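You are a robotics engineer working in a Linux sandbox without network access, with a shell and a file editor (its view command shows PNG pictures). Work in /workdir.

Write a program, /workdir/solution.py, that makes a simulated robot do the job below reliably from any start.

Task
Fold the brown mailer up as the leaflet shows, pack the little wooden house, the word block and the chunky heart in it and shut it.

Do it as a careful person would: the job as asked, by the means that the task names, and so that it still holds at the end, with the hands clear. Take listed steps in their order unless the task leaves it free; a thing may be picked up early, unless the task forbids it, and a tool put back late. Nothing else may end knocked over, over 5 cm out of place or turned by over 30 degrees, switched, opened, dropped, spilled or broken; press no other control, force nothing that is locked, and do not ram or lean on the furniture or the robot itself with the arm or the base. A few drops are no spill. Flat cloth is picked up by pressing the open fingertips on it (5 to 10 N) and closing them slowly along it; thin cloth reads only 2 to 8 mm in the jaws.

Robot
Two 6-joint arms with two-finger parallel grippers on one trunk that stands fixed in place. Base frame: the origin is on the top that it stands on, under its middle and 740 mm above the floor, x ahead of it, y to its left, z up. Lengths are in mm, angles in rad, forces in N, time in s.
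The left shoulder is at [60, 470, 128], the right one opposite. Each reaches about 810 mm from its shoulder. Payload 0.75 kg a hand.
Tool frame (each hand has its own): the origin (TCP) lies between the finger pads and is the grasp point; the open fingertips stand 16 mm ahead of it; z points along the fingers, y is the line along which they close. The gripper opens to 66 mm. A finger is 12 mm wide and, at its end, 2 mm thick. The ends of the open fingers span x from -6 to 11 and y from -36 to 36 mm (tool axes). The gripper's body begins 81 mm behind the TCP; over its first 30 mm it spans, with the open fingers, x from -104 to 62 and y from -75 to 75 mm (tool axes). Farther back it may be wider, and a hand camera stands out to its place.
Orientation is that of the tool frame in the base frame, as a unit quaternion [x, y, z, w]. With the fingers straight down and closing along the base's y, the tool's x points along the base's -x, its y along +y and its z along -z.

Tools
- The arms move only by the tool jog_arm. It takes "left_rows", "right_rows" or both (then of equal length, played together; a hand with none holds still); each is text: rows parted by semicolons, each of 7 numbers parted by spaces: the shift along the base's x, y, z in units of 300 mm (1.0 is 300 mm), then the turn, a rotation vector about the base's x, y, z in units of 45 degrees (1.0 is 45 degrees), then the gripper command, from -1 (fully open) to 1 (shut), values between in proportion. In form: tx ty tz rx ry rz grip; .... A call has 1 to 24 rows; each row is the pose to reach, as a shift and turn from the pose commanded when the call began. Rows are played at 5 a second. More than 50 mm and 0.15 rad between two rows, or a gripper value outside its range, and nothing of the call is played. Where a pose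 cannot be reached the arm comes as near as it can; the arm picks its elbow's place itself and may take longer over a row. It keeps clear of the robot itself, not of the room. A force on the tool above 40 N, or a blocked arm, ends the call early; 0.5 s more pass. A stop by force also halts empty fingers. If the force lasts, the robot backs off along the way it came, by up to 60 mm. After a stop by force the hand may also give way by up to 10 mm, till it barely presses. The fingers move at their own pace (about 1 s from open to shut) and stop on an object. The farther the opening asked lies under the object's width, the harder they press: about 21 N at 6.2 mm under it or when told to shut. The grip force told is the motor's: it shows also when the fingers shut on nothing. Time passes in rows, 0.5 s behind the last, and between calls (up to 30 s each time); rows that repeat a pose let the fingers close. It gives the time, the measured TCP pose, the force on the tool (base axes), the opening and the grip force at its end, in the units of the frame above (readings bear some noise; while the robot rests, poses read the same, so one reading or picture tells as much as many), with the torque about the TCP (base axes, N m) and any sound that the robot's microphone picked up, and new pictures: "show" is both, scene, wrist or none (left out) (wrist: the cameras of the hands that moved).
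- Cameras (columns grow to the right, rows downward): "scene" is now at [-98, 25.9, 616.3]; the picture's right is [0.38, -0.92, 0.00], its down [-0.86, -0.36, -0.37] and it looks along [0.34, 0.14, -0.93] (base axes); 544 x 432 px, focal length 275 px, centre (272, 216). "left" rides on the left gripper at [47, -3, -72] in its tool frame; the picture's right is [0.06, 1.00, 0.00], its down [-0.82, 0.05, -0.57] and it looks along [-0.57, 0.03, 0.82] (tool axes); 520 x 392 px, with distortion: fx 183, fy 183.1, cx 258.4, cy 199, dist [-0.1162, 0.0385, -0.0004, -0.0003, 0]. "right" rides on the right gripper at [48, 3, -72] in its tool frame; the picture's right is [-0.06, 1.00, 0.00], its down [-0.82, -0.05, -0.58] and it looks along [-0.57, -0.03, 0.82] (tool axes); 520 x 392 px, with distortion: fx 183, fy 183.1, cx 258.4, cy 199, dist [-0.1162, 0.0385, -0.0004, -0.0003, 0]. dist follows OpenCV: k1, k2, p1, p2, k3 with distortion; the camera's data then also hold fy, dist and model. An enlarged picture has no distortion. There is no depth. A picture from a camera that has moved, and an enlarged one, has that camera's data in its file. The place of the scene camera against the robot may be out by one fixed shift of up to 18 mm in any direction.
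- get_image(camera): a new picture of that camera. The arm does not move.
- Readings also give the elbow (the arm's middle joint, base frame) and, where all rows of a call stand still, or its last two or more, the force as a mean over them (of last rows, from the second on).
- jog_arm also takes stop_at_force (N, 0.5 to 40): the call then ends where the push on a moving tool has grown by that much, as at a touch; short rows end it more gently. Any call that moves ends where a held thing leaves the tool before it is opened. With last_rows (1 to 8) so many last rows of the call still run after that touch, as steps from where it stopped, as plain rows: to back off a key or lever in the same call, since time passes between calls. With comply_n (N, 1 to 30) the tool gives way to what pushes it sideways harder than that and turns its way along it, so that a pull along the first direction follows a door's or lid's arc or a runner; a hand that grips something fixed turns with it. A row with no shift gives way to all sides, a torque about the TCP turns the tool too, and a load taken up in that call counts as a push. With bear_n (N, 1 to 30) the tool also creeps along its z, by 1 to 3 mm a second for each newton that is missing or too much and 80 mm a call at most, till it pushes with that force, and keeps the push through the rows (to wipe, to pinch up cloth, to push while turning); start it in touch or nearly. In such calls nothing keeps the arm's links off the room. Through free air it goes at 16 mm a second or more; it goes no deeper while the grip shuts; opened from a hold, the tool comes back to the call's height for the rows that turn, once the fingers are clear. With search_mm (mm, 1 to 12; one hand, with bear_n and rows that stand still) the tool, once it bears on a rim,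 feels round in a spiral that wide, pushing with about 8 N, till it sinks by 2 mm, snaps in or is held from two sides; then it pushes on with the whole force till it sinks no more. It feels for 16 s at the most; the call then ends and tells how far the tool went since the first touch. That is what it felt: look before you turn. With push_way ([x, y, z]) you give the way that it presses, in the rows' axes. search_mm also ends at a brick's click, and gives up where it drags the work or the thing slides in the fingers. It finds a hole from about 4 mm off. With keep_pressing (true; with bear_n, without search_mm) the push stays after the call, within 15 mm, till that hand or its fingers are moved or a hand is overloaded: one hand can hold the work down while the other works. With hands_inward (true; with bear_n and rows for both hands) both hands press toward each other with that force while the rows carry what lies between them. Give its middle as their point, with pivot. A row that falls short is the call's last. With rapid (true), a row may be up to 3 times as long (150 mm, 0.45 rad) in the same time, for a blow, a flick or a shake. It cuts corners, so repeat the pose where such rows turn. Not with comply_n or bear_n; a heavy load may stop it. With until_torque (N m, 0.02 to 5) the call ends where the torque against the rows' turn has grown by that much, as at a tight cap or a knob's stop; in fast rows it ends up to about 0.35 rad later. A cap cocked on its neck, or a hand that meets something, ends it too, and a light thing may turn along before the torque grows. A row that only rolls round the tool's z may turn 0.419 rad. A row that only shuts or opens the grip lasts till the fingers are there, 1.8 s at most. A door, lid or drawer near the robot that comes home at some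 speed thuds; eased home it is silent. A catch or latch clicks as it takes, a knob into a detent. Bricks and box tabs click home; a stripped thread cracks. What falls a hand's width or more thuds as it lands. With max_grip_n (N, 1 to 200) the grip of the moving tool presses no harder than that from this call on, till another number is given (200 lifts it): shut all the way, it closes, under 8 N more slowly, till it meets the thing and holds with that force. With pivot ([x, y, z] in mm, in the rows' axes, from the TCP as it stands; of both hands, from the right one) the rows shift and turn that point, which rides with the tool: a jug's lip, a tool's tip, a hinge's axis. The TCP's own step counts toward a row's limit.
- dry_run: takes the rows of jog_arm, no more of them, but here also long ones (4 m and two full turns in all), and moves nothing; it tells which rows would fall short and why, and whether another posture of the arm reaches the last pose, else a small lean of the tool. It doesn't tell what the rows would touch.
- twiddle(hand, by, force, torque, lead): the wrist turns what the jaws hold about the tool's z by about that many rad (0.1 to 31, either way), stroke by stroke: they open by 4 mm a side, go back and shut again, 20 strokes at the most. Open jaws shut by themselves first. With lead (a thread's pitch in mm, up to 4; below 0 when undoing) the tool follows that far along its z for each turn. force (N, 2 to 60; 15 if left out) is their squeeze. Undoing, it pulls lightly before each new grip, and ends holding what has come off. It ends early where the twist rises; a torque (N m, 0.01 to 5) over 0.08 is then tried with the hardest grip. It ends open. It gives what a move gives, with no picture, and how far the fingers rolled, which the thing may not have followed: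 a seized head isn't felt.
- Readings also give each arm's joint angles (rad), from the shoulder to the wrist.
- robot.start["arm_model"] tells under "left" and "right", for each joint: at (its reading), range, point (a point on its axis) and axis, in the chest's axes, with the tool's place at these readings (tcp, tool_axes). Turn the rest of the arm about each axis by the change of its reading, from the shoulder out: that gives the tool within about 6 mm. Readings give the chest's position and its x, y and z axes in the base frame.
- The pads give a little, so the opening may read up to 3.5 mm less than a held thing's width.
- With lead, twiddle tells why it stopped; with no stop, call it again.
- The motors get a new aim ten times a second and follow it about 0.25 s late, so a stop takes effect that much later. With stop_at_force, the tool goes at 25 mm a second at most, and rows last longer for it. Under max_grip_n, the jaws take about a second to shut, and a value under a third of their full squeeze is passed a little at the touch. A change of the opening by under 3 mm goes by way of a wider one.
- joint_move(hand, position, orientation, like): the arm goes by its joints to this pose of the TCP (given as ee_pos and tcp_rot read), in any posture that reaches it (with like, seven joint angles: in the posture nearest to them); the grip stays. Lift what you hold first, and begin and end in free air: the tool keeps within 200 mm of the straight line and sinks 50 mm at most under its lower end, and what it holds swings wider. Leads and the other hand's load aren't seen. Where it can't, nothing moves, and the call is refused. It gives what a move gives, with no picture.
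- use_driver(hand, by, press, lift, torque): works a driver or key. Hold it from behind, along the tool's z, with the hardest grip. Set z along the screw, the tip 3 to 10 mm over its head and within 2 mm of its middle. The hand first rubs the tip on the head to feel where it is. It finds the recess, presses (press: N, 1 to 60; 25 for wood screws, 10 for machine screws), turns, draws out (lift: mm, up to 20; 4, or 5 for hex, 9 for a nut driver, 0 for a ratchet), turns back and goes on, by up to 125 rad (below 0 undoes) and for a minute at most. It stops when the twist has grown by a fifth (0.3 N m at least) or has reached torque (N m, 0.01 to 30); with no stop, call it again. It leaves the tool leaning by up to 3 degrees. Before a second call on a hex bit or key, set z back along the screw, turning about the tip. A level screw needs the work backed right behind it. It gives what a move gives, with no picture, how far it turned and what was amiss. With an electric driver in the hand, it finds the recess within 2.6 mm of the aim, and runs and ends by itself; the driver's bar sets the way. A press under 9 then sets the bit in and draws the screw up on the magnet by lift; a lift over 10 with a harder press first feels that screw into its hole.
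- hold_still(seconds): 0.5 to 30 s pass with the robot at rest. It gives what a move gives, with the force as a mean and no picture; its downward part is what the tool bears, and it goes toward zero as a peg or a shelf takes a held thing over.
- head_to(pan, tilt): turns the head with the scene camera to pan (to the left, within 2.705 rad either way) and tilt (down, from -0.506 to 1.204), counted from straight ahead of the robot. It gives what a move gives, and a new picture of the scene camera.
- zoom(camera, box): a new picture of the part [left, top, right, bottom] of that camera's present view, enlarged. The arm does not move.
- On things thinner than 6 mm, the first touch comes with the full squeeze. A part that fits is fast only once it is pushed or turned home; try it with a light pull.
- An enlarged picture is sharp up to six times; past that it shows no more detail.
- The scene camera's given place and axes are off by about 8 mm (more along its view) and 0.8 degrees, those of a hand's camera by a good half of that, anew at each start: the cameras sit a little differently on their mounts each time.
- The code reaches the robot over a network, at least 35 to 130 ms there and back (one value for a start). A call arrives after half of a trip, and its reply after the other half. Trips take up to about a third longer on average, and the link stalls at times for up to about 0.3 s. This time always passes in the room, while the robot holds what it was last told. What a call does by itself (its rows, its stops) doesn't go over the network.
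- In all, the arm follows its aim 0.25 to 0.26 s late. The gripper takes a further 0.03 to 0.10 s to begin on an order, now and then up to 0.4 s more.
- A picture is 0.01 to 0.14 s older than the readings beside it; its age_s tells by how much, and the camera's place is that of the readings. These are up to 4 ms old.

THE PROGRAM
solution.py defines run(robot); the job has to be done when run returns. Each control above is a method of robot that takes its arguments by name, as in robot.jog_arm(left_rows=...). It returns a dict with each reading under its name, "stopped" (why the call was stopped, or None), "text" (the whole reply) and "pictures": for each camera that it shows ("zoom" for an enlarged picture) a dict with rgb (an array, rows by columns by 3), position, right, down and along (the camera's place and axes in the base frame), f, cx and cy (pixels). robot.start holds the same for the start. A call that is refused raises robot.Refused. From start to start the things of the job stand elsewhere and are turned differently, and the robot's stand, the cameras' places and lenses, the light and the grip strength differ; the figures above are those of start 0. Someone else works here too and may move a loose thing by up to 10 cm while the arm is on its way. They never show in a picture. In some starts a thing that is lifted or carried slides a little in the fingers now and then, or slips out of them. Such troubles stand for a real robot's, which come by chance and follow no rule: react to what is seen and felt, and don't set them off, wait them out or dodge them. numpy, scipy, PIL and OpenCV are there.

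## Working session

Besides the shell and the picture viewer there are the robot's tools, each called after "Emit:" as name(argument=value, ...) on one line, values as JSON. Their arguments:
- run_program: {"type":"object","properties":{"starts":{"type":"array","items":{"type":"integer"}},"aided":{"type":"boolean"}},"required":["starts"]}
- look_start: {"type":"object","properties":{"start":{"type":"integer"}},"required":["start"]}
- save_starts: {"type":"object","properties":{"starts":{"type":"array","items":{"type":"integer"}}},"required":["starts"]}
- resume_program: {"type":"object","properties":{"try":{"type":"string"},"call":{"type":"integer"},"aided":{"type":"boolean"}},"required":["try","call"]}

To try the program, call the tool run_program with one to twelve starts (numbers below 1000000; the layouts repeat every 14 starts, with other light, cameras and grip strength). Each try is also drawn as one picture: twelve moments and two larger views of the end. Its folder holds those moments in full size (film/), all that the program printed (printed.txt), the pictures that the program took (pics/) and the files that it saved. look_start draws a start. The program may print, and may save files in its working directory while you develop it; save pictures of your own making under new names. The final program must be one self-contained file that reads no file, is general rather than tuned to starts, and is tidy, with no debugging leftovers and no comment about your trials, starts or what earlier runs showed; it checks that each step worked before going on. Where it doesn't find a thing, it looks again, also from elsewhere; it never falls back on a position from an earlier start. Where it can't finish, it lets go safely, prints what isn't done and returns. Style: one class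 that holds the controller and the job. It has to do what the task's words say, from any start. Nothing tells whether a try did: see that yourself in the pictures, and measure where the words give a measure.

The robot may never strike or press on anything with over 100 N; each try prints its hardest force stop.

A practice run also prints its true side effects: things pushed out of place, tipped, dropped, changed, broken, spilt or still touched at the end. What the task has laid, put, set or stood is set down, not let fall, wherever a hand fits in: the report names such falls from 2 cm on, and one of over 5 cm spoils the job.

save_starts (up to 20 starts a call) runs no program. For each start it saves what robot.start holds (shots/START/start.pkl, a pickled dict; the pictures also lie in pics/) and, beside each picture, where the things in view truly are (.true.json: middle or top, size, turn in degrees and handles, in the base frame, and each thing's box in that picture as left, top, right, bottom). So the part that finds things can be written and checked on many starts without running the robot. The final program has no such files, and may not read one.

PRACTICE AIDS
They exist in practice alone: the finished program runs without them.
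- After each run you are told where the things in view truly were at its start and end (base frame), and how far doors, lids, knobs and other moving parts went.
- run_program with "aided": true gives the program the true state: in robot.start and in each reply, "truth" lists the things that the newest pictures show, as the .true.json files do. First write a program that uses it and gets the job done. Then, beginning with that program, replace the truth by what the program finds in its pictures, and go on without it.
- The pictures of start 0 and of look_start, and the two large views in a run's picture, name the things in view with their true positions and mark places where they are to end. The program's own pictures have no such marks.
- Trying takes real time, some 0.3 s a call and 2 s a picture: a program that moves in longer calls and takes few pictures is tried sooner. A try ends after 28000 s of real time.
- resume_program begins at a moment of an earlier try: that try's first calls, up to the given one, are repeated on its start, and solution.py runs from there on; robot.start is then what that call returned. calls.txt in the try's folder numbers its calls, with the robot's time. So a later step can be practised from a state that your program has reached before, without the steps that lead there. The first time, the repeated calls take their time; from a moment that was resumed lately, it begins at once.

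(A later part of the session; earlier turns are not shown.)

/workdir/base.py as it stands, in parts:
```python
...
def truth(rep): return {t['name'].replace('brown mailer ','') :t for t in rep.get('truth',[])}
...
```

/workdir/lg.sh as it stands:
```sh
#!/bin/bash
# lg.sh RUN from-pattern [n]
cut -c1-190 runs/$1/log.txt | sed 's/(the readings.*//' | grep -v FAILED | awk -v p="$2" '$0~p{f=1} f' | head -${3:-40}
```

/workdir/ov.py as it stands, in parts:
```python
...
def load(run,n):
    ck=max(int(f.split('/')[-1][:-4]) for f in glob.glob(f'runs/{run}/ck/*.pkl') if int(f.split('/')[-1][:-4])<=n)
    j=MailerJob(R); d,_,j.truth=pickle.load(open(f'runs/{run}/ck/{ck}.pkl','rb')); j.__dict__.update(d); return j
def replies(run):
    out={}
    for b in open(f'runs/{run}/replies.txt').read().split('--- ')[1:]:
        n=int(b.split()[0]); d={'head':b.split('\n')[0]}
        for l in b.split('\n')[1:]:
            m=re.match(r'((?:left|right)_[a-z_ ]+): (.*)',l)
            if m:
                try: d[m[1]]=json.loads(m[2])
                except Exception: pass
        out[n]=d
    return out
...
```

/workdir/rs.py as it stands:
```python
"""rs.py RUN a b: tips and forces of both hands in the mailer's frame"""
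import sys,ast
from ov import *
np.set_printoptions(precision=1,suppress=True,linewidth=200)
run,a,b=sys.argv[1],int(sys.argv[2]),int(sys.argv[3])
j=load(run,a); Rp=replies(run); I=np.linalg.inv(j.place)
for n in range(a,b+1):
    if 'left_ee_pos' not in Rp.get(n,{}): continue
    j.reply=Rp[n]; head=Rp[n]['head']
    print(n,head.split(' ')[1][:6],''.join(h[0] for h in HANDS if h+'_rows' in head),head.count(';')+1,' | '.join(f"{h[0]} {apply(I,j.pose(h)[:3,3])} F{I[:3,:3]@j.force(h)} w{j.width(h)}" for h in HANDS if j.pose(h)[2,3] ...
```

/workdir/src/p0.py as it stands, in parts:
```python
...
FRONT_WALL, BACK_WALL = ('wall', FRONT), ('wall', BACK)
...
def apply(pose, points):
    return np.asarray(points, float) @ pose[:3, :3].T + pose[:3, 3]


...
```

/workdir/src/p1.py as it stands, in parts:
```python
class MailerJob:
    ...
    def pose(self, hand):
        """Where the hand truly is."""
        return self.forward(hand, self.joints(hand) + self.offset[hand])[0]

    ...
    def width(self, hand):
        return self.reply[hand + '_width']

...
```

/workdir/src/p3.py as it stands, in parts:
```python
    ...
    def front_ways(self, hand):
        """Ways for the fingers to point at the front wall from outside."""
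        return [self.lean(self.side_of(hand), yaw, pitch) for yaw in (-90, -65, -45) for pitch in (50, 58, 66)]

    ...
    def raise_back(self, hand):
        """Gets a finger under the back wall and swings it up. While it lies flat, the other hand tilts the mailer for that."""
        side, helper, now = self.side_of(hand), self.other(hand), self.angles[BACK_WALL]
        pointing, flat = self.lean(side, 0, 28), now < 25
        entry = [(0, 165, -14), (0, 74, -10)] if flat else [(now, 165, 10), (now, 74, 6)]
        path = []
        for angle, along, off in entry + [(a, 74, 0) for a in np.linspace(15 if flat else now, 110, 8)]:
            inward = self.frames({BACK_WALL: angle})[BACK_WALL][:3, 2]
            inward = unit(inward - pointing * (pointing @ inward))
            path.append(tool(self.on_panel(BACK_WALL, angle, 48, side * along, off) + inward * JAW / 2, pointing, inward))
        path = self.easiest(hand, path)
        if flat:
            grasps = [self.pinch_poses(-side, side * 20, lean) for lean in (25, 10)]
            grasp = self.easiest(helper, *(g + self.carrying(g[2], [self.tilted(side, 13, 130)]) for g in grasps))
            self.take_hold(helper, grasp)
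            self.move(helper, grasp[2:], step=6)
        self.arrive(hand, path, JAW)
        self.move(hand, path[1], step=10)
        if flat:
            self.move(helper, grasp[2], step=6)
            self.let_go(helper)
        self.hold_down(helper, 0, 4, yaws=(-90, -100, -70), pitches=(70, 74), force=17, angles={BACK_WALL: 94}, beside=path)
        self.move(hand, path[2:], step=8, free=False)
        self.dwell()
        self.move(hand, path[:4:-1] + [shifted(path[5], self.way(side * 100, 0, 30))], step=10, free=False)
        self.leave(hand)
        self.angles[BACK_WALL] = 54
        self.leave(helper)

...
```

```bash
cd /workdir && sed -i 's/if int(f.split(\x27\/\x27)\[-1\]\[:-4\])<=n)$/if int(f.split(\x27\/\x27)[-1][:-4])<=max(n,min(int(g.split(\x27\/\x27)[-1][:-4]) for g in glob.glob(f\x27runs\/{run}\/ck\/*.pkl\x27))))/' ov.py && sed -n 8p ov.py | cut -c1-80; for x in "33 83 89" "33 104 113" "36 58 65" "31 61 68" "31 81 88" "36 100 108" "39 62 70"; do set -- $x; echo == $x; python3 rs.py 061_start$1 $2 $3; done
```

```text
    ck=max(int(f.split('/')[-1][:-4]) for f in glob.glob(f'runs/{run}/ck/*.pkl')
== 33 83 89
83 jog_ar r 6 l [ -9.  -11.4   2.1] F[-7.6 -7.1 14.5] w0.2 | r [ -23.3 -102.1   19. ] F[ 1.6 -1.1  2.6] w36.0 
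84 jog_ar r 3 l [ -9.  -11.2   2.1] F[-5.9 -6.6 14.7] w0.2 | r [ -23.8 -102.7   13.6] F[-8.1 -2.  15.2] w34.8 
85 jog_ar r 3 l [ -8.8 -11.1   2.1] F[-6.5 -6.  14.5] w0.2 | r [-22.2 -94.9  13.3] F[ 5.5 -3.6  0.2] w36.1 
86 jog_ar lr 5 l [ -8.1 -10.9   1.9] F[-5.7  8.  20.2] w0.2 | r [-22.4 -93.7  14.1] F[  0.3 -19.6   2. ] w38.0 
87 jog_ar r 15 l [ -7.3 -11.5   2.8] F[2.  2.6 2.6] w0.2 | r [-23.1 -89.9  17.5] F[-0.2 -0.   0.4] w36.1 
89 jog_ar r 3 l [ -7.5 -11.5   3. ] F[1.7 2.4 0.2] w0.2 | r [ -19.  -105.8   22.9] F[-1.2  0.8 -3.3] w36.1 
== 33 104 113
104 jog_ar r 3 r [ 11.7 -12.7   3.4] F[ 5.8  1.1 13.1] w0.1 
105 jog_ar l 10 l [ 123.7 -103.3  104.3] F[ 3.6 11.1 -3.8] w35.7 | r [ 11.4 -12.7   3.3] F[ 5.5  1.6 13.2] w0.1 
106 jog_ar l 8 l [  10.2 -103.5   14. ] F[ 6.4 13.  -2.3] w35.7 | r [ 11.3 -12.8   3.3] F[ 5.4  1.3 13. ] w0.1 
107 jog_ar l 3 l [  11.  -104.7    6.1] F[-1.6 -9.1 14.2] w35.5 | r [ 11.2 -12.7   3.3] F[ 6.8  1.6 12.6] w0.1 
108 jog_ar l 3 l [  11.8 -101.1    6.5] F[ -7.7 -20.6   1.7] w36.4 | r [ 10.3 -11.3   3.7] F[ 1.1  0.6 17.7] w0.1 
109 jog_ar lr 5 l [  8.9 -95.6   8.4] F[ -0.1 -20.8   2. ] w37.8 | r [  8.6 -12.    3.5] F[ 1.3 11.2 14. ] w0.1 
110 jog_ar l 15 l [ -3.3 -67.8  35.5] F[ -6.2 -14.4   0. ] w35.9 | r [  8.9 -17.7   3.2] F[-0.1  8.2 15.3] w0.1 
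111 hold_s  1 l [ -3.1 -67.6  35.8] F[ -6.4 -12.    0.3] w35.9 | r [  8.8 -18.1   3.2] F[ 0.4  8.3 15.5] w0.1 
113 jog_ar l 5 l [  16.6 -113.6   54.3] F[-3.6 -9.1 -0.9] w35.9 | r [  9.1 -18.4   3.6] F[ 0.5  8.4 15. ] w0.1 
== 36 58 65
58 jog_ar l 3 l [-13.5 -19.3   2.5] F[-6.8 -4.8 13.4] w0.2 
59 jog_ar r 8 l [-13.1 -19.1   2.6] F[-8.1 -5.  12.3] w0.2 | r [ -24.4 -111.2  130.3] F[-6.1  2.2 -1.7] w36.1 
60 jog_ar r 6 l [-12.9 -19.    2.6] F[-6.9 -4.4 13.8] w0.2 | r [ -22.4 -110.9   19.1] F[ 1.9 -0.7  2.7] w36.1 
61 jog_ar r 3 l [-12.8 -19.    2.5] F[-7.4 -4.3 12.3] w0.2 | r [ -23.  -111.4   11.6] F[-0.2 -3.1 12.3] w35.1 
62 jog_ar r 3 l [-12.7 -19.    2.5] F[-6.2 -3.7 13. ] w0.2 | r [ -21.8 -103.5   12. ] F[ 5.2 -1.8 -0.4] w36.0 
63 jog_ar lr 5 l [ -9.7 -22.3   4. ] F[-0.1 -0.2  0.8] w0.2 | r [-21.3 -95.4  13.5] F[-1.8  0.9  0. ] w36.0 
65 jog_ar r 3 l [ -9.7 -22.3   3.9] F[-0.7 -0.2  0.5] w0.2 | r [ -18.8 -113.7   23.4] F[-1.4  1.7 -3. ] w36.0 
== 31 61 68
61 jog_ar r 8 l [ 20.1 -13.4   2.5] F[-7.6  1.3 13.1] w0.2 | r [  37.1 -102.9   19.6] F[-6.3  6.3  1. ] w36.0 
62 jog_ar r 3 l [ 20.2 -13.4   2.4] F[-7.3  1.1 13.5] w0.2 | r [  38.4 -104.9   11.3] F[ 4.4 -9.8 14. ] w34.9 
63 jog_ar r 3 l [ 20.3 -13.5   2.4] F[-7.3  0.4 13.4] w0.2 | r [  37.7 -102.7   13. ] F[  8.2 -16.4   1.3] w37.0 
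64 jog_ar lr 5 l [ 24.5 -21.8   2.8] F[-0.6  6.   9.1] w0.2 | r [ 40.  -98.7  13.9] F[ -5.8 -10.6   0.5] w38.2 
65 jog_ar r 15 l [ 24.3 -21.7   3.2] F[-1.8 -0.1  0.9] w0.2 | r [ 37.9 -95.9  51.4] F[ 6.8 -7.8 -1. ] w36.1 
66 hold_s  1 l [ 24.3 -21.7   3.2] F[-0.7  0.7  0.1] w0.2 | r [ 37.2 -95.   51.7] F[ 5.8 -7.5 -0.9] w36.1 
68 jog_ar r 4 l [ 24.3 -21.7   3.3] F[-1.7 -0.2  0.4] w0.2 | r [  27.4 -146.5   66.8] F[-6.3  8.  -1.3] w36.1 
== 31 81 88
81 jog_ar r 8 l [ 23.8 -11.8   6.6] F[-8.4 -0.  14.4] w0.2 | r [  45.6 -102.4   19. ] F[-5.6  7.   1. ] w36.1 
82 jog_ar r 3 l [ 23.8 -11.7   6.6] F[-6.6  0.1 14.2] w0.2 | r [  45.8 -102.7   12.8] F[-2.3  1.2  9.6] w35.4 
83 jog_ar r 3 l [ 23.9 -11.7   6.6] F[-6.1  0.1 14.7] w0.2 | r [ 44.7 -97.1  13.2] F[ 6.3 -9.6  1.5] w35.9 
84 jog_ar lr 5 l [ 27.2 -15.9   6.9] F[-4.4  9.3 15.4] w0.2 | r [ 48.  -88.8  13.7] F[  1.2 -16.9   2.3] w37.8 
85 jog_ar r 15 l [ 28.4 -18.4   6.6] F[-2.4  8.8 16.4] w0.2 | r [ 46.5 -71.6  42.1] F[  3.7 -11.1  -2.8] w35.5 
86 hold_s  1 l [ 28.5 -18.7   6.6] F[-2.1  9.3 15.8] w0.2 | r [ 46.6 -70.9  43.1] F[  3.3 -10.3  -2. ] w35.2 
88 jog_ar r 4 l [ 28.5 -20.6   6.7] F[-2.1  8.2 16.2] w0.2 | r [  43.2 -114.2   60.4] F[-5.8  8.8 -0.3] w36.1 
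== 36 100 108
100 jog_ar r 9 l [-10.5 -11.4   2.6] F[-6.  -1.8 12.3] w0.2 | r [ -22.7 -103.2  129.4] F[-6.   1.5 -0.5] w35.8 
101 jog_ar r 6 l [-10.5 -11.4   2.6] F[-4.5 -2.3 12.6] w0.2 | r [ -22.4 -101.5   18.4] F[ 1.8 -1.6  2.6] w35.8 
102 jog_ar r 3 l [-10.4 -11.3   2.6] F[-5.  -2.6 11.5] w0.2 | r [ -24.2 -101.7   11.7] F[-5.2 -0.7 13.2] w34.9 
103 jog_ar r 3 l [-10.3 -11.3   2.6] F[-3.5 -2.2 12.2] w0.2 | r [-22.4 -94.7  12. ] F[ 4.9 -4.4  0.8] w36.1 
104 jog_ar lr 5 l [ -5.6 -15.6   2.9] F[-1.4  6.7 17.1] w0.2 | r [-22.1 -85.6  13.9] F[  1.8 -14.3   0.8] w37.6 
105 jog_ar r 15 l [ -3.1 -18.5   2.4] F[-1.6  6.7 14.8] w0.2 | r [-24.8 -63.8  47.3] F[ 2.1 -1.4 -3. ] w36.2 
106 hold_s  1 l [ -3.1 -18.7   2.4] F[-2.1  6.8 15.3] w0.2 | r [-24.9 -63.7  47.8] F[ 2.1 -1.  -3. ] w36.2 
108 jog_ar r 4 l [ -3.1 -18.8   2.4] F[-0.4  6.3 15.1] w0.2 | r [ -23.4 -113.1   59.3] F[-6.   3.2 -0.1] w36.2 
== 39 62 70
62 jog_ar r 9 l [-15.3 -19.9   1.7] F[-9.7 -7.8 10.2] w0.2 | r [ -27.3 -113.8  129.6] F[-5.8  3.  -1. ] w35.8 
63 jog_ar r 6 l [-15.2 -19.9   1.5] F[-8.6 -6.6 11.9] w0.2 | r [ -27.4 -111.9   18.3] F[ 1.6 -1.2  2. ] w35.8 
64 jog_ar r 3 l [-15.2 -19.8   1.5] F[-9.  -7.1 11.4] w0.2 | r [ -26.8 -112.2   12.3] F[-2.  -2.5 13.7] w34.6 
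65 jog_ar r 3 l [-15.1 -19.8   1.5] F[-9.7 -8.8 12.4] w0.2 | r [ -26.6 -105.    13.1] F[ 5.2 -7.   2.7] w36.0 
66 jog_ar lr 5 l [-11.8 -21.4   2. ] F[-6.3  5.4 14.7] w0.2 | r [-25.6 -96.1  14.9] F[  1.1 -15.7   8.8] w38.1 
67 jog_ar r 15 l [ -5.3 -28.2   1.6] F[-5.5  3.  12.9] w0.2 | r [-26.  -75.   48.4] F[ 6.4 -3.3 -2. ] w36.1 
68 hold_s  1 l [ -5.2 -28.5   1.6] F[-4.4  2.9 12.7] w0.2 | r [-26.6 -74.6  48.7] F[ 5.9 -3.2 -2.1] w36.1 
70 jog_ar r 4 l [ -5.  -28.7   1.6] F[-4.9  4.  13.1] w0.2 | r [ -26.  -121.3   60.5] F[-5.5  3.4 -0.2] w36.1 
```

```bash
cd /workdir && grep -A22 -E "^--- (62|63) " runs/061_start36/replies.txt | cut -c1-520; grep -n "limit at" runs/061_start*/replies.txt | cut -c1-150 | awk -F: '{print $1,$2,$3,$4}' | grep -v start34
```

```text
--- 62 jog_arm {'right_rows': '-0.01815 0.01279 0.01740 0.01086 -0.00217 0.00724 -0.09091;-0.02209 0.01873 0.03472 0.02108 -0.01276 0.00548 -0.09091;-0.02719 0.02354 0.04702 0.02771 -0.01959 0.00368 -0.09091'}
clock: 101.5
left_ee_pos: [165.3, -78.1, 19.6]
left_tcp_rot: [0.176, 0.946, -0.27, -0.04]
left_ft_force: [0.8, -7.2, 13.0]
left_wrist_torque: [-0.31, 0.05, 0.12]
left_width: 0.2
left_grip_force: 23.3
left_joint angles: [1.269, 0.579, 0.0, 1.541, 0.555, 0.634, 0.511]
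left_elbow: [124.6, 263.6, 344.7]
right_ee_pos: [243.8, -132.7, 16.4]
right_tcp_rot: [-0.534, 0.787, 0.253, -0.178]
right_ft_force: [3.8, 4.0, -0.4]
right_wrist_torque: [-0.09, 0.13, 0.11]
right_width: 36.0
right_grip_force: 0.1
right_joint angles: [0.789, 0.461, 0.0, 1.805, 0.606, 1.232, -0.716]
right_elbow: [189.1, -337.8, 372.9]
right joints allow a turn about the tool's z of: [3.665, -2.269]
chest position: [0.0, -0.0, 128.2]
chest axes: [[1.0, 0.0, 0.0001], [0.0, 1.0, -0.0001], [-0.0001, 0.0001, 1.0]]
head pan, tilt: [0.0, 1.192]
--- 63 jog_arm {'right_rows': '-0.02865 0.01062 -0.00493 -0.00111 0.02889 0.01575 -0.09091;-0.05734 0.02068 -0.00961 -0.00251 0.05771 0.03137 -0.09091;-0.08605 0.03018 -0.01402 -0.00420 0.08645 0.04687 -0.09091', 'left_rows': '0.02655 0.00051 0.00272 -0.00701 -0.01222 0.01613 1.00000;0.05311 0.00139 0.00553 -0.01394 -0.02450 0.03223 1.00000;0.07967 0.00262 0.00844 -0.02080 -0.03681 0.04829 1.00000'}
clock: 103.0
left_ee_pos: [169.4, -76.7, 21.0]
left_tcp_rot: [0.175, 0.946, -0.27, -0.035]
left_ft_force: [0.1, -0.2, 0.8]
left_wrist_torque: [0.03, 0.03, -0.02]
left_width: 0.2
left_grip_force: 0.0
left_joint angles: [1.265, 0.574, 0.0, 1.543, 0.539, 0.632, 0.522]
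left_elbow: [125.7, 265.9, 347.9]
right_ee_pos: [236.6, -129.1, 17.5]
right_tcp_rot: [-0.535, 0.783, 0.259, -0.184]
right_ft_force: [-1.6, -1.3, 0.0]
right_wrist_torque: [0.04, -0.01, -0.02]
right_width: 36.0
right_grip_force: 0.1
right_joint angles: [0.801, 0.461, 0.0, 1.81, 0.623, 1.237, -0.719]
right_elbow: [190.4, -333.8, 369.8]
left joints allow a turn about the tool's z of: [3.491, -2.443]
right joints allow a turn about the tool's z of: [3.665, -2.269]
chest position: [0.0, -0.0, 128.2]
chest axes: [[1.0, 0.0, 0.0], [0.0, 1.0, 0.0], [0.0, 0.0, 1.0]]
head pan, tilt: [0.0, 1.192]
runs/061_start33/replies.txt 1119 stopped in row 2 (left hand)  the force on the tool passed its limit at 40 N (the readings are from after the stop);
runs/061_start33/replies.txt 1606 stopped in row 4 (left hand)  the force on the tool passed its limit at 40 N (the readings are from after the stop);
runs/061_start35/replies.txt 11414 stopped in row 6 (left hand)  the force on the tool passed its limit at 50 N (the readings are from after the stop)
runs/061_start36/replies.txt 1097 stopped in row 3 (left hand)  the force on the tool passed its limit at 40 N (the readings are from after the stop);
runs/061_start38/replies.txt 2069 stopped in row 2 (right hand)  the force on the tool passed its limit at 40 N (the readings are from after the stop)
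runs/061_start38/replies.txt 12884 stopped in row 9 (left hand)  the force on the tool passed its limit at 52 N (the readings are from after the stop)
runs/061_start38/replies.txt 13739 stopped in row 9 (left hand)  the force on the tool passed its limit at 48 N (the readings are from after the stop)
runs/061_start38/replies.txt 14548 stopped in row 21 (left hand)  the force on the tool passed its limit at 47 N (the readings are from after the stop
runs/061_start39/replies.txt 8484 stopped in row 3 (left hand)  the force on the tool passed its limit at 46 N (the readings are from after the stop);
runs/061_start40/replies.txt 11862 stopped in row 2 (left hand)  the force on the tool passed its limit at 40 N (the readings are from after the stop)
runs/061_start40/replies.txt 12534 stopped in row 2 (left hand)  the force on the tool passed its limit at 40 N (the readings are from after the stop)
runs/061_start40/replies.txt 16313 stopped in row 1 (right hand)  the force on the tool passed its limit at 40 N (the readings are from after the stop
```

```bash
cd /workdir && ./lg.sh 061_start37 "fold_front_ear" 40; ls runs/061_start37/pics | tail -20
```

```text
fold_front_ear left #249 t=535 real=471
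   #267 dwell: moved [0.4 0.4] 0.4 e-b=88 e-f=140
  #277 SEEN 0.88 7s [205. -69.] -94 e-f=84 | ERR [1. 0.] -0 
fold_front_ear right #277 t=598 real=529
   #292 dwell: moved [-0.9  1.4] 0.8 e+f=151 e-b=87 e-f=83
   >> 297 left hand out of reach, approached as far as the arm can: row 1 (row 1: the arm can't take that pose from this posture; short by 0.0 mm and 0.052 rad)
  #302 SEEN 0.92 9s [206. -69.] -94 e+f=90 | ERR [1. 0.] -0 
raise_side left #302 t=657 real=583
   #319 dwell: moved [-0.8 -1.9] 0.3 e-b=90 e-f=90 i-=10 o-=90 t-=72
  #329 SEEN 0.91 3s [205. -68.] -93 i-=17 o-=52 t-=26 | ERR [ 1. -0.] -0 i-=15
move_mailer left #329 t=720 real=638
  #340 SEEN 0.91 4s [215. -21.] -90 FW=87 | ERR [ 1. -0.] -0 
lock_side left #340 t=742 real=658
   >> 357 stopped in row 3 (left hand): the held thing left the tool; the commanded pose is now the measured one
  #387 SEEN -1.00 46s [82. 91.] -109 BW=101 FW=71 e+b=5 e+f=112 e-b=83 e-f=92 i-=19 lid=6 o-=90 t-=19 tuck=-2 w-=6 | ERR [-37.  66.] 5 e+f=23 e-f=9 i-=-43 o-=38 t-=-35 w-=5 t-:54
end #387 t=840 real=795
367_zoom.json
367_zoom.png
377_zoom.json
377_zoom.png
389_zoom.json
389_zoom.png
432_zoom.json
432_zoom.png
433_zoom.json
433_zoom.png
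434_zoom.json
434_zoom.png
435_zoom.json
435_zoom.png
436_zoom.json
436_zoom.png
437_zoom.json
437_zoom.png
439_zoom.json
439_zoom.png
```

```bash
cd /workdir && python3 rs.py 061_start37 341 380; grep -E "^--- 3[4-7]|heard|stopped|out of reach" runs/061_start37/replies.txt | grep -B1 -E "^(heard|stopped|.*out of reach)" | cut -c1-100 | tail; ls runs/061_start37/film
```

```text
341 jog_ar r 17  
342 joint_  1  
343 jog_ar r 11 r [242.4  64.6 143.3] F[-0.7  0.3  2.2] w50.0 
344 jog_ar r 6 r [136.1  61.7  96.5] F[ 2.4 -3.   1.3] w50.0 
345 jog_ar r 4 r [68.2 59.6 77.9] F[ 3.3 -3.   1.1] w50.0 
346 jog_ar r 1 r [66.5 60.9 78.2] F[-0.4  0.9 -0.6] w3.0 
347 jog_ar r 2 r [66.6 60.8 78.1] F[-0.9  2.  -0.2] w1.8 
348 jog_ar r 2 r [69.1 49.9 78.5] F[-0.7  2.4  0.7] w1.8 
349 jog_ar l 22 l [-163.4   -8.4  129.7] F[0.9 0.4 2.5] w53.1 | r [69.1 49.5 78.5] F[-3.   2.9  0.5] w1.8 
350 jog_ar l 6 l [-162.5  -10.5   72.7] F[0.9 2.  2.9] w53.1 | r [69.3 49.4 78.5] F[-2.6  2.7  0.9] w1.8 
351 jog_ar l 24 l [-76.   -9.1  62.2] F[-5.4  0.3  1.4] w55.0 | r [69.5 48.9 78.5] F[-1.2  2.3  1.2] w1.8 
352 jog_ar l 1 l [-73.9  -8.8  60.3] F[-6.1 -0.9  1.9] w55.0 | r [69.5 48.9 78.5] F[-2.2  3.   1. ] w1.8 
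353 jog_ar l 6 l [-70.5  -9.   54.6] F[-4.9 -0.9  1.5] w50.7 | r [69.6 48.8 78.5] F[-2.4  2.7 -0.3] w1.8 
354 jog_ar l 6 l [-70.1  -8.4  47.5] F[-5.8 -0.6  1.6] w46.7 | r [69.7 48.7 78.5] F[-1.9  1.6  0.5] w1.8 
355 jog_ar l 3 l [-70.5  -8.7  41.1] F[-7.2 -2.6  2.5] w44.3 | r [69.7 48.6 78.5] F[-2.5  1.8  0. ] w1.8 
356 jog_ar l 3 l [-71.1  -8.3  29.1] F[-4.5 -2.1  2.5] w39.4 | r [69.7 48.6 78.5] F[-1.7  1.6  0.2] w1.8 
357 jog_ar l 3 l [-76.6  -8.2  21.3] F[-3.2 -0.1 -1.1] w30.1 | r [70.1 49.4 79. ] F[-1.8 -0.1  1. ] w1.8 
358 jog_ar lr 1 l [-75.8  -8.4  21.6] F[4.8 1.2 1.9] w30.2 | r [70.  49.2 78.7] F[-1.1  1.7 -3.1] w1.8 
359 jog_ar l 3 l [-82.9  -8.1  24.2] F[ 7.4  1.4 -0.6] w19.5 | r [69.  48.2 78.8] F[-1.7  0.4 -3.1] w1.8 
360 jog_ar l 20 l [-83.7  -7.5  25. ] F[ 4.8  0.8 -1.4] w17.9 | r [69.3 48.6 79.1] F[-0.5  0.8 -2.8] w1.8 
361 jog_ar l 1 l [-84.   -7.6  25.4] F[ 6.1  1.  -3.2] w18.3 | r [69.1 48.4 79.2] F[-3.1  1.8 -3.1] w1.8 
362 jog_ar l 20 l [-84.9  -7.9  27.3] F[ 2.1  1.  -2.6] w16.2 | r [69.4 48.4 79.7] F[-1.2  0.1 -2.3] w1.8 
363 jog_ar l 1 l [-84.9  -7.2  28.8] F[ 2.7  1.5 -3.6] w17.7 | r [69.4 48.3 79.8] F[-1.8  0.4 -2.4] w1.8 
364 jog_ar l 20 l [-85.4  -7.3  30.2] F[-0.1  0.5 -0.1] w12.7 | r [70.  50.1 80.3] F[ 1.6  1.5 -1.4] w1.8 
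365 jog_ar l 3 l [-86.7  -6.8  31.8] F[-4.2 -1.8 -4.2] w8.6 | r [70.4 51.2 80.8] F[1.4 2.1 0.4] w1.8 
366 jog_ar l 20 l [-86.2  -6.6  32.3] F[-1.4 -0.6 -2.4] w9.8 | r [70.7 51.6 81.3] F[ 3.3  2.2 -1. ] w1.8 
367 jog_ar l 20 l [-84.6  -5.3  34. ] F[ 0.   0.  -0.9] w12.7 | r [70.7 51.2 81.4] F[ 4.2  2.5 -1.7] w1.8 
368 jog_ar l 2 l [-83.6  -5.5  34.3] F[ 0.8 -0.1 -1. ] w25.6 | r [69.8 49.6 81.4] F[-0.5  0.9 -1. ] w1.8 
369 jog_ar r 2 l [-83.2  -5.3  34.8] F[ 0.3 -0.7 -2.4] w25.9 | r [69.6 49.5 81.6] F[-0.2  0.6 -1.3] w59.6 
370 jog_ar r 7 l [-82.9  -5.3  35.5] F[-0.  -0.1 -2.6] w25.9 | r [138.7  49.9 103. ] F[-0.9  3.1 -2.2] w59.6 
371 jog_ar r 6 l [-82.6  -5.1  35.9] F[ 0.6 -0.  -2.1] w25.9 
372 jog_ar r 11 l [-82.2  -4.8  36.5] F[ 1.4  0.2 -2.2] w25.9 
373 joint_  1 l [-82.   -4.7  36.8] F[ 1.1 -0.3 -0.7] w25.9 
374 jog_ar r 17 l [-82.1  -4.7  37.3] F[ 1.7 -0.  -1.3] w25.9 
375 joint_  1 l [-82.1  -4.7  37.4] F[ 2.2  0.3 -1.1] w25.9 
376 jog_ar l 2 l [-82.1  -4.7  37.5] F[ 2.6  1.1 -1.2] w25.9 
377 jog_ar l 6 l [-82.8 -15.9  96.4] F[ 0.3  1.2 -5.3] w25.9 
378 jog_ar l 7  
379 jog_ar l 21  
380 joint_  1  
--- 37 jog_arm {'right_rows': '0.00782 -0.02002 -0.00830 0.01775 -0.12109 0.04495 -1.00000;0.01798 -
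left hand out of reach, approached as far as the arm can: row 1 (row 1: the arm can't take that pose
--
--- 357 jog_arm {'left_rows': '-0.00397 0.02207 -0.02367 0.01861 0.00401 0.00091 -0.08769;-0.00354 0
stopped in row 3 (left hand): the held thing left the tool; the commanded pose is now the measured o
00_0s.png
01_36s.png
02_72s.png
03_94s.png
04_134s.png
05_192s.png
06_279s.png
07_394s.png
08_558s.png
09_656s.png
10_775s.png
11_865s.png
```

View /workdir/runs/061_start37/film.png

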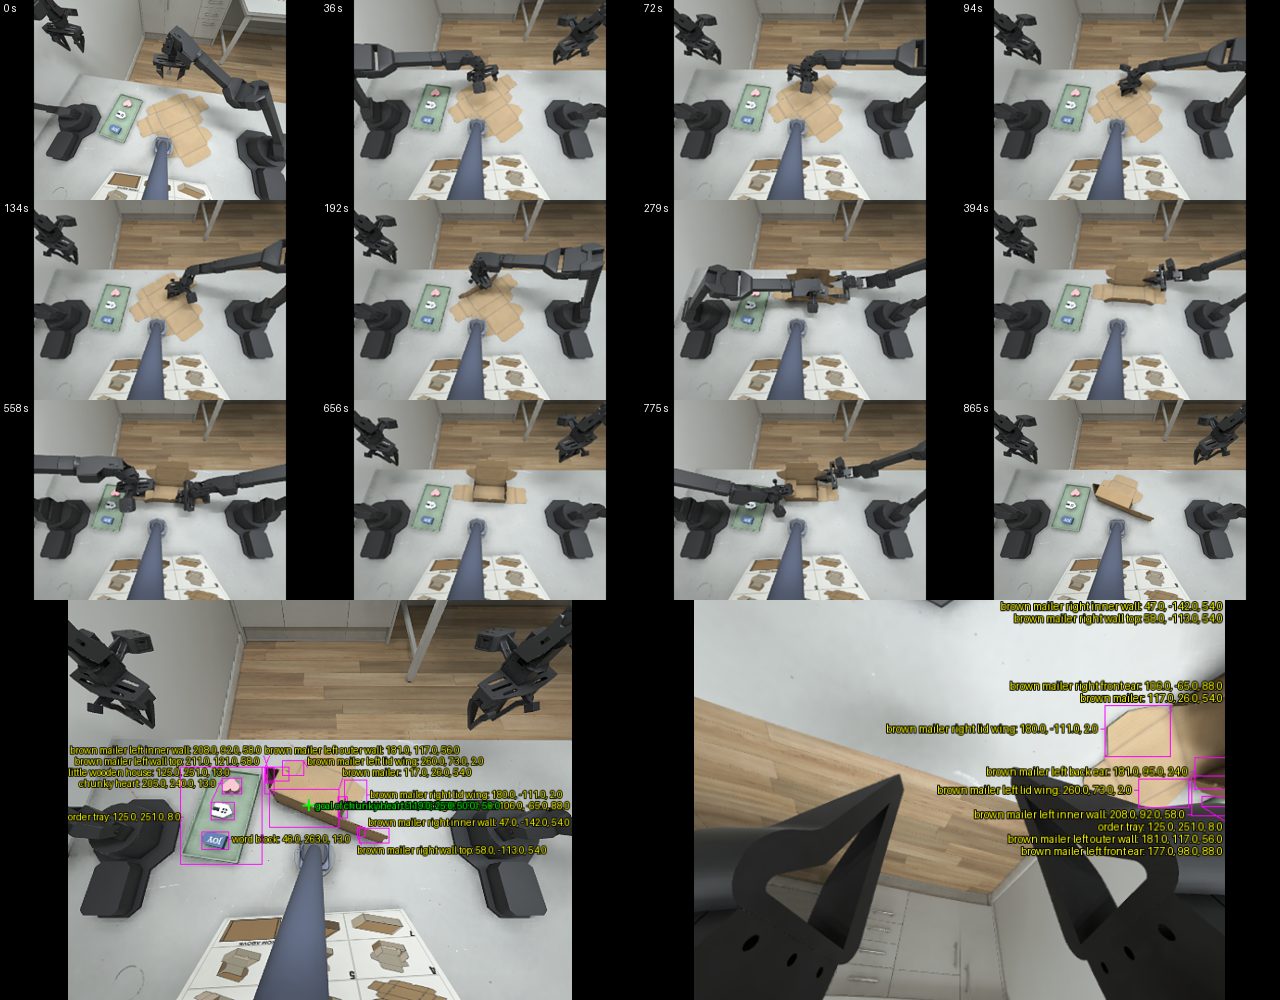

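```bash
cd /workdir && cat > lk.py <<'E'
import sys,glob,re
from ov import *
np.set_printoptions(precision=0,suppress=True,linewidth=200)
for run in sorted(glob.glob('runs/'+sys.argv[1]+'_*')):
    run=run.split('/')[1]; log=open(f'runs/{run}/log.txt').read().split('\n'); Rp=None
    for i,l in enumerate(log):
        m=re.match(r'lock_side (\w+) #(\d+)',l)
        if not m: continue
        Rp=Rp or replies(run); h,a=m[1],int(m[2]); seen=next(x for x in log[i:] if 'SEEN' in x); b=int(seen.split()[0][1:])
        j=load(run,a); I=np.linalg.inv(j.place); out=[]; T=open(f'runs/{run}/replies.txt').read()
        hold='B' if j.angles[BACK_WALL]<min(86,j.angles[FRONT_WALL]) else 'F'
        for n in range(a,b):
            if h+'_rows' in Rp[n]['head'] and h+'_width' in Rp[n]:
                j.reply=Rp[n]; p=apply(I,j.pose(h)[:3,3]); blk=T.split(f'--- {n} ')[1].split('\n--- ')[0]
                if j.width(h)<42 and p[2]<45: out.append(f"{abs(p[0]):.0f}/{p[2]:.0f}:{j.width(h):.0f}"+('C' if 'click' in blk else '')+('!' if 'stopped in' in blk else ''))
        tr={k.replace(' wall',''):round(v['now']) for k,v in j.truth.items() if k in('front wall','back wall')}
        print(run[-2:],h[0],hold,*tr.values(),' '.join(out[:11]),'|',re.sub(r'.*?\] -?\d+ ','',seen,1)[:24])
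E
python3 lk.py 061; python3 lk.py 059
```

```text
28 l F 90 87 72/29:40 78/21:32! 77/20:30 83/22:18 86/23:9 86/23:9 87/24:9 86/25:14 85/26:26 84/28:26 | i-=90 o-=89 t-=89 | ERR 
28 r F 90 86 76/24:33! 75/24:29 80/24:18 84/25:9 84/25:9 83/27:10 81/28:14 81/28:26 80/31:26 | i+=90 o+=89 t+=89 | ERR 
31 l B 91 85 71/32:39 76/23:29 83/22:19 87/22:8 87/22:8 87/23:10 87/23:14 87/23:25 86/24:25 | BW=91 i-=90 o-=89 t-=90 
31 r F 91 90 71/32:39 76/23:31! 76/22:29 82/24:18 85/24:9 85/26:9 85/27:9 83/28:13 83/28:26 81/31:26 | i+=90 o+=89 t+=89 | ERR 
32 l B 90 83 72/31:38 78/20:29! 78/20:29 83/25:17! 83/24:17 85/24:8 85/24:8 85/26:10 83/28:14 82/28:26 82/30:26 | BW=92 i-=90 o-=89 t-=89 
32 r F 90 91 73/27:37 78/18:28 87/18:18! 86/19:18C 87/19:9 87/19:9 86/20:10 85/21:14 85/21:26 84/22:26 | i+=90 o+=89 t+=89 | ERR 
33 l F 91 87 81/21:30! 78/20:29 84/23:20! 84/23:17 87/23:8 87/23:8 87/24:9 86/25:14 86/26:26 85/28:26 | i-=89 o-=89 t-=89 | ERR 
33 r F 91 86 72/30:39 79/21:32! 77/22:30 82/24:20! 83/23:18 85/22:8 85/23:8 85/24:12 84/25:14 84/25:26 84/26:26 | i+=90 o+=89 t+=89 | ERR 
35 l F 91 87 71/31:39 76/21:32! 76/22:29 82/23:19! 82/23:16 85/22:8 85/23:8 84/24:8C 82/25:13 82/25:26 81/27:26 | i-=90 o-=89 t-=90 | ERR 
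35 r F 90 86 72/29:39 77/20:31! 77/19:29 85/21:17! 84/21:17! 85/20:17 85/20:8 85/21:8 85/21:10C 84/22:13 84/22:26 | i+=90 o+=89 t+=89 | ERR 
36 l B 90 84 72/28:39 78/19:29 82/20:19! 83/21:17 84/23:8 84/23:8 84/25:9 83/26:14 82/26:26 81/28:26 | BW=92 i-=89 o-=89 t-=90 
36 r F 90 91 70/31:39 77/22:29! 77/22:29 80/25:18! 81/25:18 83/24:8 83/25:8 83/27:9C 81/28:14 81/28:26 80/30:26 | i+=89 o+=89 t+=89 | ERR 
37 l B 90 84 71/29:39 77/21:30! 76/22:30 83/24:20 84/25:18 84/25:18 85/27:16 85/29:18 85/30:13 87/32:9 86/32:10 | BW=101 FW=71 e+b=5 e+f=1
39 l B 90 79  | BW=87 FW=83 e-f=81 o-=42
39 l B 84 79 76/29:32 82/20:30! 79/19:27 86/21:18 88/22:9 89/22:9 89/23:10 88/25:14C 88/25:26 86/28:26 | BW=90 i-=89 o-=89 t-=90 
39 r B 90 89 69/32:39 75/21:30 81/22:18 84/22:9 84/23:9 84/24:10 83/24:14 84/24:26 83/26:26 | i+=90 o+=89 t+=90 w+=62 
40 l B 90 85 70/32:40 76/22:30! 76/22:30 82/26:18 85/26:9 85/27:9 84/29:11 83/31:14 82/31:26 80/35:26 | BW=92 i-=89 o-=89 t-=90 
40 r F 91 90 71/30:40 77/20:30 81/20:20! 82/22:17 85/22:8 85/22:8 84/24:9 83/25:14C 83/25:26 82/27:26 | i+=90 o+=89 o-=95 t+=89 
41 l B 91 85 72/30:39 76/23:34! 77/20:28 83/24:18 84/24:16 85/27:17 87/28:9 87/29:9 87/31:10 85/32:14 85/32:26 | BW=92 i-=90 o-=89 t-=90 
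41 r F 91 92 70/28:40 78/19:30! 77/20:30 81/23:19 85/23:9 85/24:9 84/25:10 83/27:14 82/27:26 82/28:26 | i+=90 o+=89 t+=89 | ERR 
14 l F 90 86 71/34:40 77/23:29! 77/23:29 81/23:20 84/24:12 85/26:17 85/27:9 85/28:9 84/29:11 83/31:14C 82/31:26 | i-=90 o-=89 t-=90 | ERR 
14 r F 90 86 71/30:40 76/20:29! 75/20:30 81/21:18 84/21:9 84/21:9 83/23:10 81/24:14 81/24:26 79/26:26 | i+=90 o+=89 t+=89 | ERR 
15 l B 91 85 69/34:39 76/22:30 81/23:18 85/23:8 85/23:8 84/23:10 85/25:13 84/25:26 83/26:26 | BW=91 i-=89 o-=89 t-=90 
15 r F 91 91 72/28:39 77/19:29 84/20:17! 85/20:17 84/22:8C 84/23:8 83/24:10 82/26:14 81/26:26 80/27:26 | i+=90 o+=89 t+=89 | ERR 
16 l B 91 83 72/29:40 78/19:30 84/21:17! 84/22:17 85/23:8 84/24:8 84/25:9 82/26:14 81/27:26 81/28:26 | BW=90 i-=89 o-=89 t-=90 
16 r F 91 89 71/28:40 77/20:27! 77/21:30 83/24:20! 83/23:18 85/22:9 86/22:9 85/23:10 85/24:14 85/24:26 85/25:26 | i+=90 o+=89 t+=89 | ERR 
17 l B 91 84 71/29:39 77/19:30 84/19:17! 83/19:17! 83/21:17 85/24:8 85/25:8 85/26:9 84/27:13 84/28:26 83/31:26 | BW=91 i-=89 o-=89 t-=90 
17 r F 91 90 71/33:38 76/23:32! 76/23:29 82/25:18 83/25:18! 85/25:9 85/25:9 84/26:10C 82/28:14 82/28:26 81/30:26 | i+=90 o+=89 t+=89 | ERR 
18 l B 90 84 71/35:39 75/24:29 81/23:18 83/23:16 85/24:18 87/25:9 87/26:9 87/26:10 86/27:14 86/27:25 87/27:25 | BW=90 i-=89 o-=89 t-=89 
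18 r F 90 89 72/28:40 78/19:29 84/20:17! 85/19:17 86/20:9 86/20:9 86/21:9 85/22:14 85/22:26 84/23:26 | i+=89 o+=89 t+=89 | ERR 
19 l F 91 86 72/28:39 77/20:33! 77/20:30 82/22:17 85/22:9 85/22:9 85/25:9 84/27:14 83/28:26 82/29:26 | i-=89 o-=88 t-=89 | ERR 
19 r F 90 86 71/29:40 76/19:29! 77/18:28 83/20:16 85/21:17! 85/21:8 85/21:8 84/22:10 83/23:14 83/24:26 81/25:26 | i+=90 o+=89 t+=89 | ERR 
21 l F 91 86 72/30:38 77/21:29! 77/21:29 84/22:17 85/22:17! 86/23:9 86/23:9 86/23:9 85/25:14 85/25:26 84/27:26 | i-=90 o-=88 t-=90 | ERR 
21 r F 90 86 72/26:40 77/17:32! 78/17:30 84/19:20! 84/19:17 86/19:9 86/19:9 86/20:10 86/21:14 85/21:26 84/23:26 | i+=89 o+=89 t+=89 | ERR 
22 l B 91 85 70/33:39 75/26:27! 74/26:28 80/26:19 80/27:18 81/28:19 82/31:16 83/31:17 83/33:13 83/34:11 82/37:10 | BW=89 i-=64 o-=52 t-=56 
22 l F 91 85 73/29:38 78/17:29 85/14:18 86/14:9 86/15:9 85/15:10 85/15:13 85/15:26 85/15:26 | i-=90 o-=89 t-=89 | ERR 
22 r F 91 86 72/27:40 77/19:30 81/19:20! 82/21:18 84/22:8 84/22:9 83/23:10 83/24:14 83/24:26 82/26:26 | i+=90 o+=89 t+=89 | ERR 
23 l B 91 86 71/33:39 75/23:29! 75/23:29 82/26:18 83/27:16 84/28:18 86/30:9 86/31:9 85/33:10 84/36:14 83/36:26 | BW=92 i-=90 o-=89 t-=90 
23 r F 90 91 71/30:40 76/20:30! 76/21:29 82/23:20! 83/22:18 85/22:8 85/23:8 85/23:9C 83/25:14 83/25:26 82/27:26 | i+=89 o+=89 t+=89 | ERR 
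26 l B 91 85 70/29:40 77/23:29! 75/21:29 83/25:17! 83/25:18 85/24:16! 86/25:8 86/26:8 83/28:13 83/29:14C 83/30:26 | BW=92 i-=89 o-=89 t-=90 
26 r F 91 91 71/30:39 77/22:30! 77/22:30 83/26:16! 84/23:16 84/23:9 84/24:9 84/24:9C 83/27:13 82/27:27 81/28:27 | i+=90 o+=89 t+=89 | ERR /workdir/lk.py:17: DeprecationWarning: 'count' is passed as positional argument
  print(run[-2:],h[0],hold,*tr.values(),' '.join(out[:11]),'|',re.sub(r'.*?\] -?\d+ ','',seen,1)[:24])
/workdir/lk.py:17: DeprecationWarning: 'count' is passed as positional argument
  print(run[-2:],h[0],hold,*tr.values(),' '.join(out[:11]),'|',re.sub(r'.*?\] -?\d+ ','',seen,1)[:24])
```

```bash
cd /workdir && echo 35; ./lg.sh 061_start35 "^pack" 42; echo 40; ./lg.sh 061_start40 "^pack" 70
```

```text
35
pack little wooden house #474 t=978 real=862
   locate house 110 0.84 [ 81. 266.  21.] -164 err [-2.  0.  0.] tilt0
  #490 SEEN 0.88 2s [194. -13.] -94  | ERR [ 0. -1.] -0 
   locate house 16 0.6 [218. 134.  86.] 86 err [ 1. -0.  0.] tilt0
  #501 SEEN 0.91 1s [191.  -8.] -98  | ERR [ 0. -1.] 0 e+b=-5
   locate house 80 0.83 [-44.  10.  19.] 86 err [ 0. -1.  0.] tilt0
pack word block #503 t=1028 real=902
   locate block 110 0.84 [  7. 235.  21.] 18 err [-1. -2.  0.] tilt0
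  #513 SEEN 0.90 1s [191.  -8.] -98  | ERR [-0. -1.] 0 
   locate block 16 0.84 [222. 137.  84.] -100 err [-1. -1.  1.] tilt1
  #526 SEEN 0.85 5s [215.   9.] -97  | ERR [ 0. -1.] 0 e+b=-5
   locate house 80 0.83 [-46.  12.  19.] 86 err [ 0. -1.  0.] tilt0
   locate block 80 0.85 [43. 13. 19.] -100 err [-1. -0.  0.] tilt0
slide word block #528 t=1074 real=942
   tight right 0.3/-2
  #559 SEEN 0.86 1s [215.   9.] -97  | ERR [ 0. -1.] 0 e+b=-5
   locate house 80 0.83 [-46.  13.  19.] 86 err [ 1. -0.  0.] tilt0
   locate block 80 0.85 [43. 13. 19.] -100 err [-1. -0.  0.] tilt0
slide word block #561 t=1132 real=987
   tight right 0.3/-2
   >> 573 stopped in row 6 (left hand): the force on the tool passed its limit at 50 N 
   #574 failed: moved [-0.1  0.3] -0.4 
    r tip [92.8 18.8 62. ] err [0. 0. 0.] F [ 0.4 -0.7  0.8] w 0.0 q [ 48   6 132  83  39 -31]
    l tip [53.8 16.5 77. ] err [0. 0. 0.] F [-4.  -1.2 -2.2] w 0.0 q [ 79  32  71 -16  66 -97]
  #583 SEEN 0.85 1s [215.   8.] -97  | ERR [-0. -1.] 0 e+b=-5
   locate house 80 0.83 [-46.  12.  19.] 86 err [-0. -0.  0.] tilt0
   locate block 80 0.85 [43. 13. 19.] -100 err [-0. -0.  0.] tilt0
slide word block #585 t=1169 real=1019
   tight right 0.3/-2
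  #608 SEEN 0.86 1s [215.   8.] -97  | ERR [ 0. -0.] 0 e+b=-5
   locate house 80 0.83 [-45.  12.  19.] 86 err [-0. -1.  0.] tilt0
   locate block 80 0.85 [46. 11. 19.] -100 err [-1.  0.  0.] tilt0
pack chunky heart #610 t=1210 real=1063
   locate heart 110 0.92 [156. 297.  21.] -150 err [-1. -1.  0.] tilt0
   #621 failed: moved [-0.4 -0.6] -0.3 
    l tip [-279.4  -94.7   13.1] err [-0.2  0.3  1.1] F [-0.2  0.1  1.5] w 0.4 q [ 61  -2 137   2  62   5]
  #627 SEEN 0.87 1s [215.   8.] -97  | ERR [ 0. -0.] 0 e+b=-4
   locate house 80 0.83 [-45.  12.  19.] 86 err [-0. -1.  0.] tilt0
   locate block 80 0.85 [46. 11. 19.] -100 err [-1.  0.  0.] tilt0
pack chunky heart #629 t=1230 real=1080
   locate heart 110 0.92 [108. 259.  21.] -148 err [-1. -1.  0.] tilt0
  #642 SEEN 0.88 1s [215.   8.] -97  | ERR [ 1. -0.] 0 
40
pack little wooden house #488 t=1044 real=921
   locate house 110 0.82 [ 74. 236.  21.] -174 err [-0. -0.  0.] tilt0
   #496 failed: moved [-0.8 -1. ] 0.4 BW=89 e-f=86
    l tip [-240.7 -166.5   10.8] err [-1.3 -0.2 -1.2] F [-0.3  1.   2.3] w 0.0 q [ 84   9 125   6  71  -5]
  #502 SEEN 0.78 5s [214. -20.] -96  | ERR [ 1. -1.] -0 e+b=-4 i-=25 o-=50 t-=34
pack little wooden house #504 t=1068 real=940
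   locate house 110 0.83 [ 75. 274.  21.] 178 err [0. 1. 0.] tilt0
  #514 SEEN 0.76 3s [214. -20.] -96 e-b=76 | ERR [ 1. -1.] -0 e-b=-11 e-f=5 i-=25 o-=50 t-=34
   locate house 16 0.67 [241. 129.  85.] 84 err [ 0.  1. -1.] tilt0
  #528 SEEN 0.78 3s [209. -11.] -95 e-b=81 | ERR [ 1. -0.] -0 e+b=-4 e-b=-5 i-=25 o-=58 t-=35
   locate house 80 0.83 [-46.  20.  19.] 86 err [ 1. -1.  0.] tilt0
pack word block #530 t=1118 real=982
   locate block 110 0.88 [ -5. 218.  21.] 8 err [-1. -1.  0.] tilt0
  #540 SEEN 0.77 5s [210. -14.] -96  | ERR [ 1. -0.] -0 e-b=-5 e-f=7 i-=23 o-=58 t-=37
   locate block 16 0.85 [233. 137.  86.] -94 err [-1.  1. -0.] tilt0
  #555 SEEN 0.78 3s [207. -23.] -94 e-b=89 | ERR [ 1. -0.] -0 e+b=-4 i-=23 o-=58 t-=39
   locate house 80 0.82 [-47.  20.  19.] 86 err [ 1. -1.  0.] tilt0
   locate block 80 0.83 [43. 13. 19.] -96 err [-0. -0.  0.] tilt0
slide word block #557 t=1171 real=1031
   tight right 0.4/-1
  #581 SEEN 0.77 3s [207. -25.] -94  | ERR [ 1. -1.] -1 e+b=-4 i-=23 t-=41
   locate house 80 0.83 [-47.  20.  19.] 86 err [ 1. -1.  0.] tilt0
   locate block 80 0.83 [43. 13. 19.] -96 err [-1. -0.  0.] tilt0
slide word block #583 t=1216 real=1079
   tight right 0.4/-1
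   >> 600 stopped in row 2 (left hand): the force on the tool passed its limit at 40 N 
   #601 failed: moved [ 0.6 -0.7] 0.0 tilt5 
    r tip [90.8 10.4 60.6] err [0. 0. 0.] F [6.  0.5 4.2] w 0.0 q [ 54  -3 144 -77 -25 -44]
    l tip [44.2 11.6 28.5] err [0. 0. 0.] F [-2.2 -0.6  4. ] w 0.0 q [ 81  43  61 -20  74 -99]
  #612 SEEN 0.77 3s [207. -26.] -94  | ERR [ 1. -1.] -1 e+b=-4 e+f=-4 i-=22 t-=43
   locate house 80 0.83 [-47.  20.  19.] 86 err [ 0. -1.  0.] tilt0
   locate block 80 0.83 [43. 13. 19.] -96 err [-0. -0.  0.] tilt0
slide word block #614 t=1273 real=1133
   tight right 0.4/-1
   >> 633 stopped in row 2 (left hand): the force on the tool passed its limit at 40 N 
   #634 failed: moved [ 0.2 -0.6] 0.4 tilt4 
    r tip [89.1  9.8 60.6] err [0. 0. 0.] F [5.7 1.  4.3] w 0.0 q [ 54  -3 144 -78 -25 -44]
    l tip [43.1 11.5 30.7] err [0. 0. 0.] F [1.3 0.2 6.4] w 0.0 q [  81   44   60  -20   75 -100]
  #645 SEEN 0.78 4s [208. -26.] -94  | ERR [1. 0.] -1 e+b=-4 e+f=-4 i-=20 t-=44
   locate house 80 0.82 [-47.  20.  19.] 86 err [ 1. -1.  0.] tilt0
   locate block 80 0.83 [43. 12. 19.] -96 err [-1. -0.  0.] tilt0
pack chunky heart #647 t=1331 real=1190
   locate heart 110 0.84 [153. 254.  21.] -158 err [ 1. -1.  0.] tilt0
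  #657 SEEN 0.74 5s [209. -29.] -94  | ERR [ 1. -1.] -0 e-b=5 e-f=10 i-=20 o-=54 t-=44
   locate heart 16 0.83 [213. 126.  85.] 84 err [-1.  2. -1.] tilt1
  #670 SEEN 0.75 3s [208. -30.] -94 i-=80 o-=104 t-=114 | ERR [ 1. -1.] -0 e+b=-4 e+f=-4 i-=16 t-=58
   locate house 80 0.81 [-49.  22.  19.] 86 err [ 1. -1.  0.] tilt0
   locate block 80 0.83 [50. 14. 19.] -96 err [-1.  0.  0.] tilt0
   locate heart 80 0.91 [-3. -0. 19.] 86 err [ 1. -0.  0.] tilt0
crease_tuck right #671 t=1380 real=1231
   #686 dwell: moved [-0.9  0.8] 1.6 e-b=90 i-=69 lid=-13 t-=53 tuck=107
  #698 SEEN 0.76 7s [210. -30.] -93 e-f=101 i-=76 lid=-2 o-=101 t-=112 tuck=63 | ERR [ 1. -1.] 0 e+b=-4 e+f=-4 t-=59
fold_wing right #698 t=1433 real=1290
   #720 dwell: moved [-0.8 -1.2] -0.0 tilt1 e-b=92 e-f=90 i-=67 o-=42 t-=56 w+=152
  #737 SEEN 0.76 4s [210. -30.] -93 i-=74 w+=87 | ERR [1. 0.] -0 e+b=-4 e+f=-4 t-=54
fold_wing left #737 t=1503 real=1370
   #763 dwell: moved [ 0.1 -2.2] 1.1 tilt2 w-=154
  #780 SEEN 0.81 2s [209. -31.] -92 e-f=97 lid=-4 w-=94 | ERR [ 1. -0.] -0 e+b=-4 e+f=-4 t-=56
tuck_in right #780 t=1572 real=1458
   >> 811 stopped in row 1 (right hand): the force on the tool passed its limit at 40 N 
   #812 failed: moved [ -2.1 -27.1] -12.0 e-b=107 e-f=105 i-=75 lid=19 o-=37 t-=51 tuck=128 w-=70
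    l tip [-88.2   3.4  58.3] err [0. 0. 0.] F [-3.8 -0.1  4.6] w 0.2 q [ 49  12 121  74  45 -33]
    r tip [-34.2  -7.7 100.6] err [0. 0. 0.] F [0.3 1.3 5.2] w 46.9 q [ 74  17  91   0  54 -20]
  #823 SEEN 0.71 22s [169. -46.] -122 BW=93 e-b=88 lid=4 o-=103 tuck=106 w+=85 w-=74 | ERR [ 1. -0.] -0 e+b=-4 e+f=-4 t-=57 tuck=39 w+=-4
move_mailer left #823 t=1626 real=1548
   tight left 0.3/2
  #836 SEEN 0.73 15s [198. -59.] -89 FW=89 e-f=86 lid=-2 tuck=91 w+=88 | ERR [1. 0.] 0 e+b=-4 e+f=-4 lid=-8 t-=79 tuck=18
   arranged fold_wing: 4 rehearsals 0s fold_wing left
fold_wing left #836 t=1665 real=1583
   #858 dwell: moved [ 0.1 -0.6] -0.0 tilt1 w-=156
```

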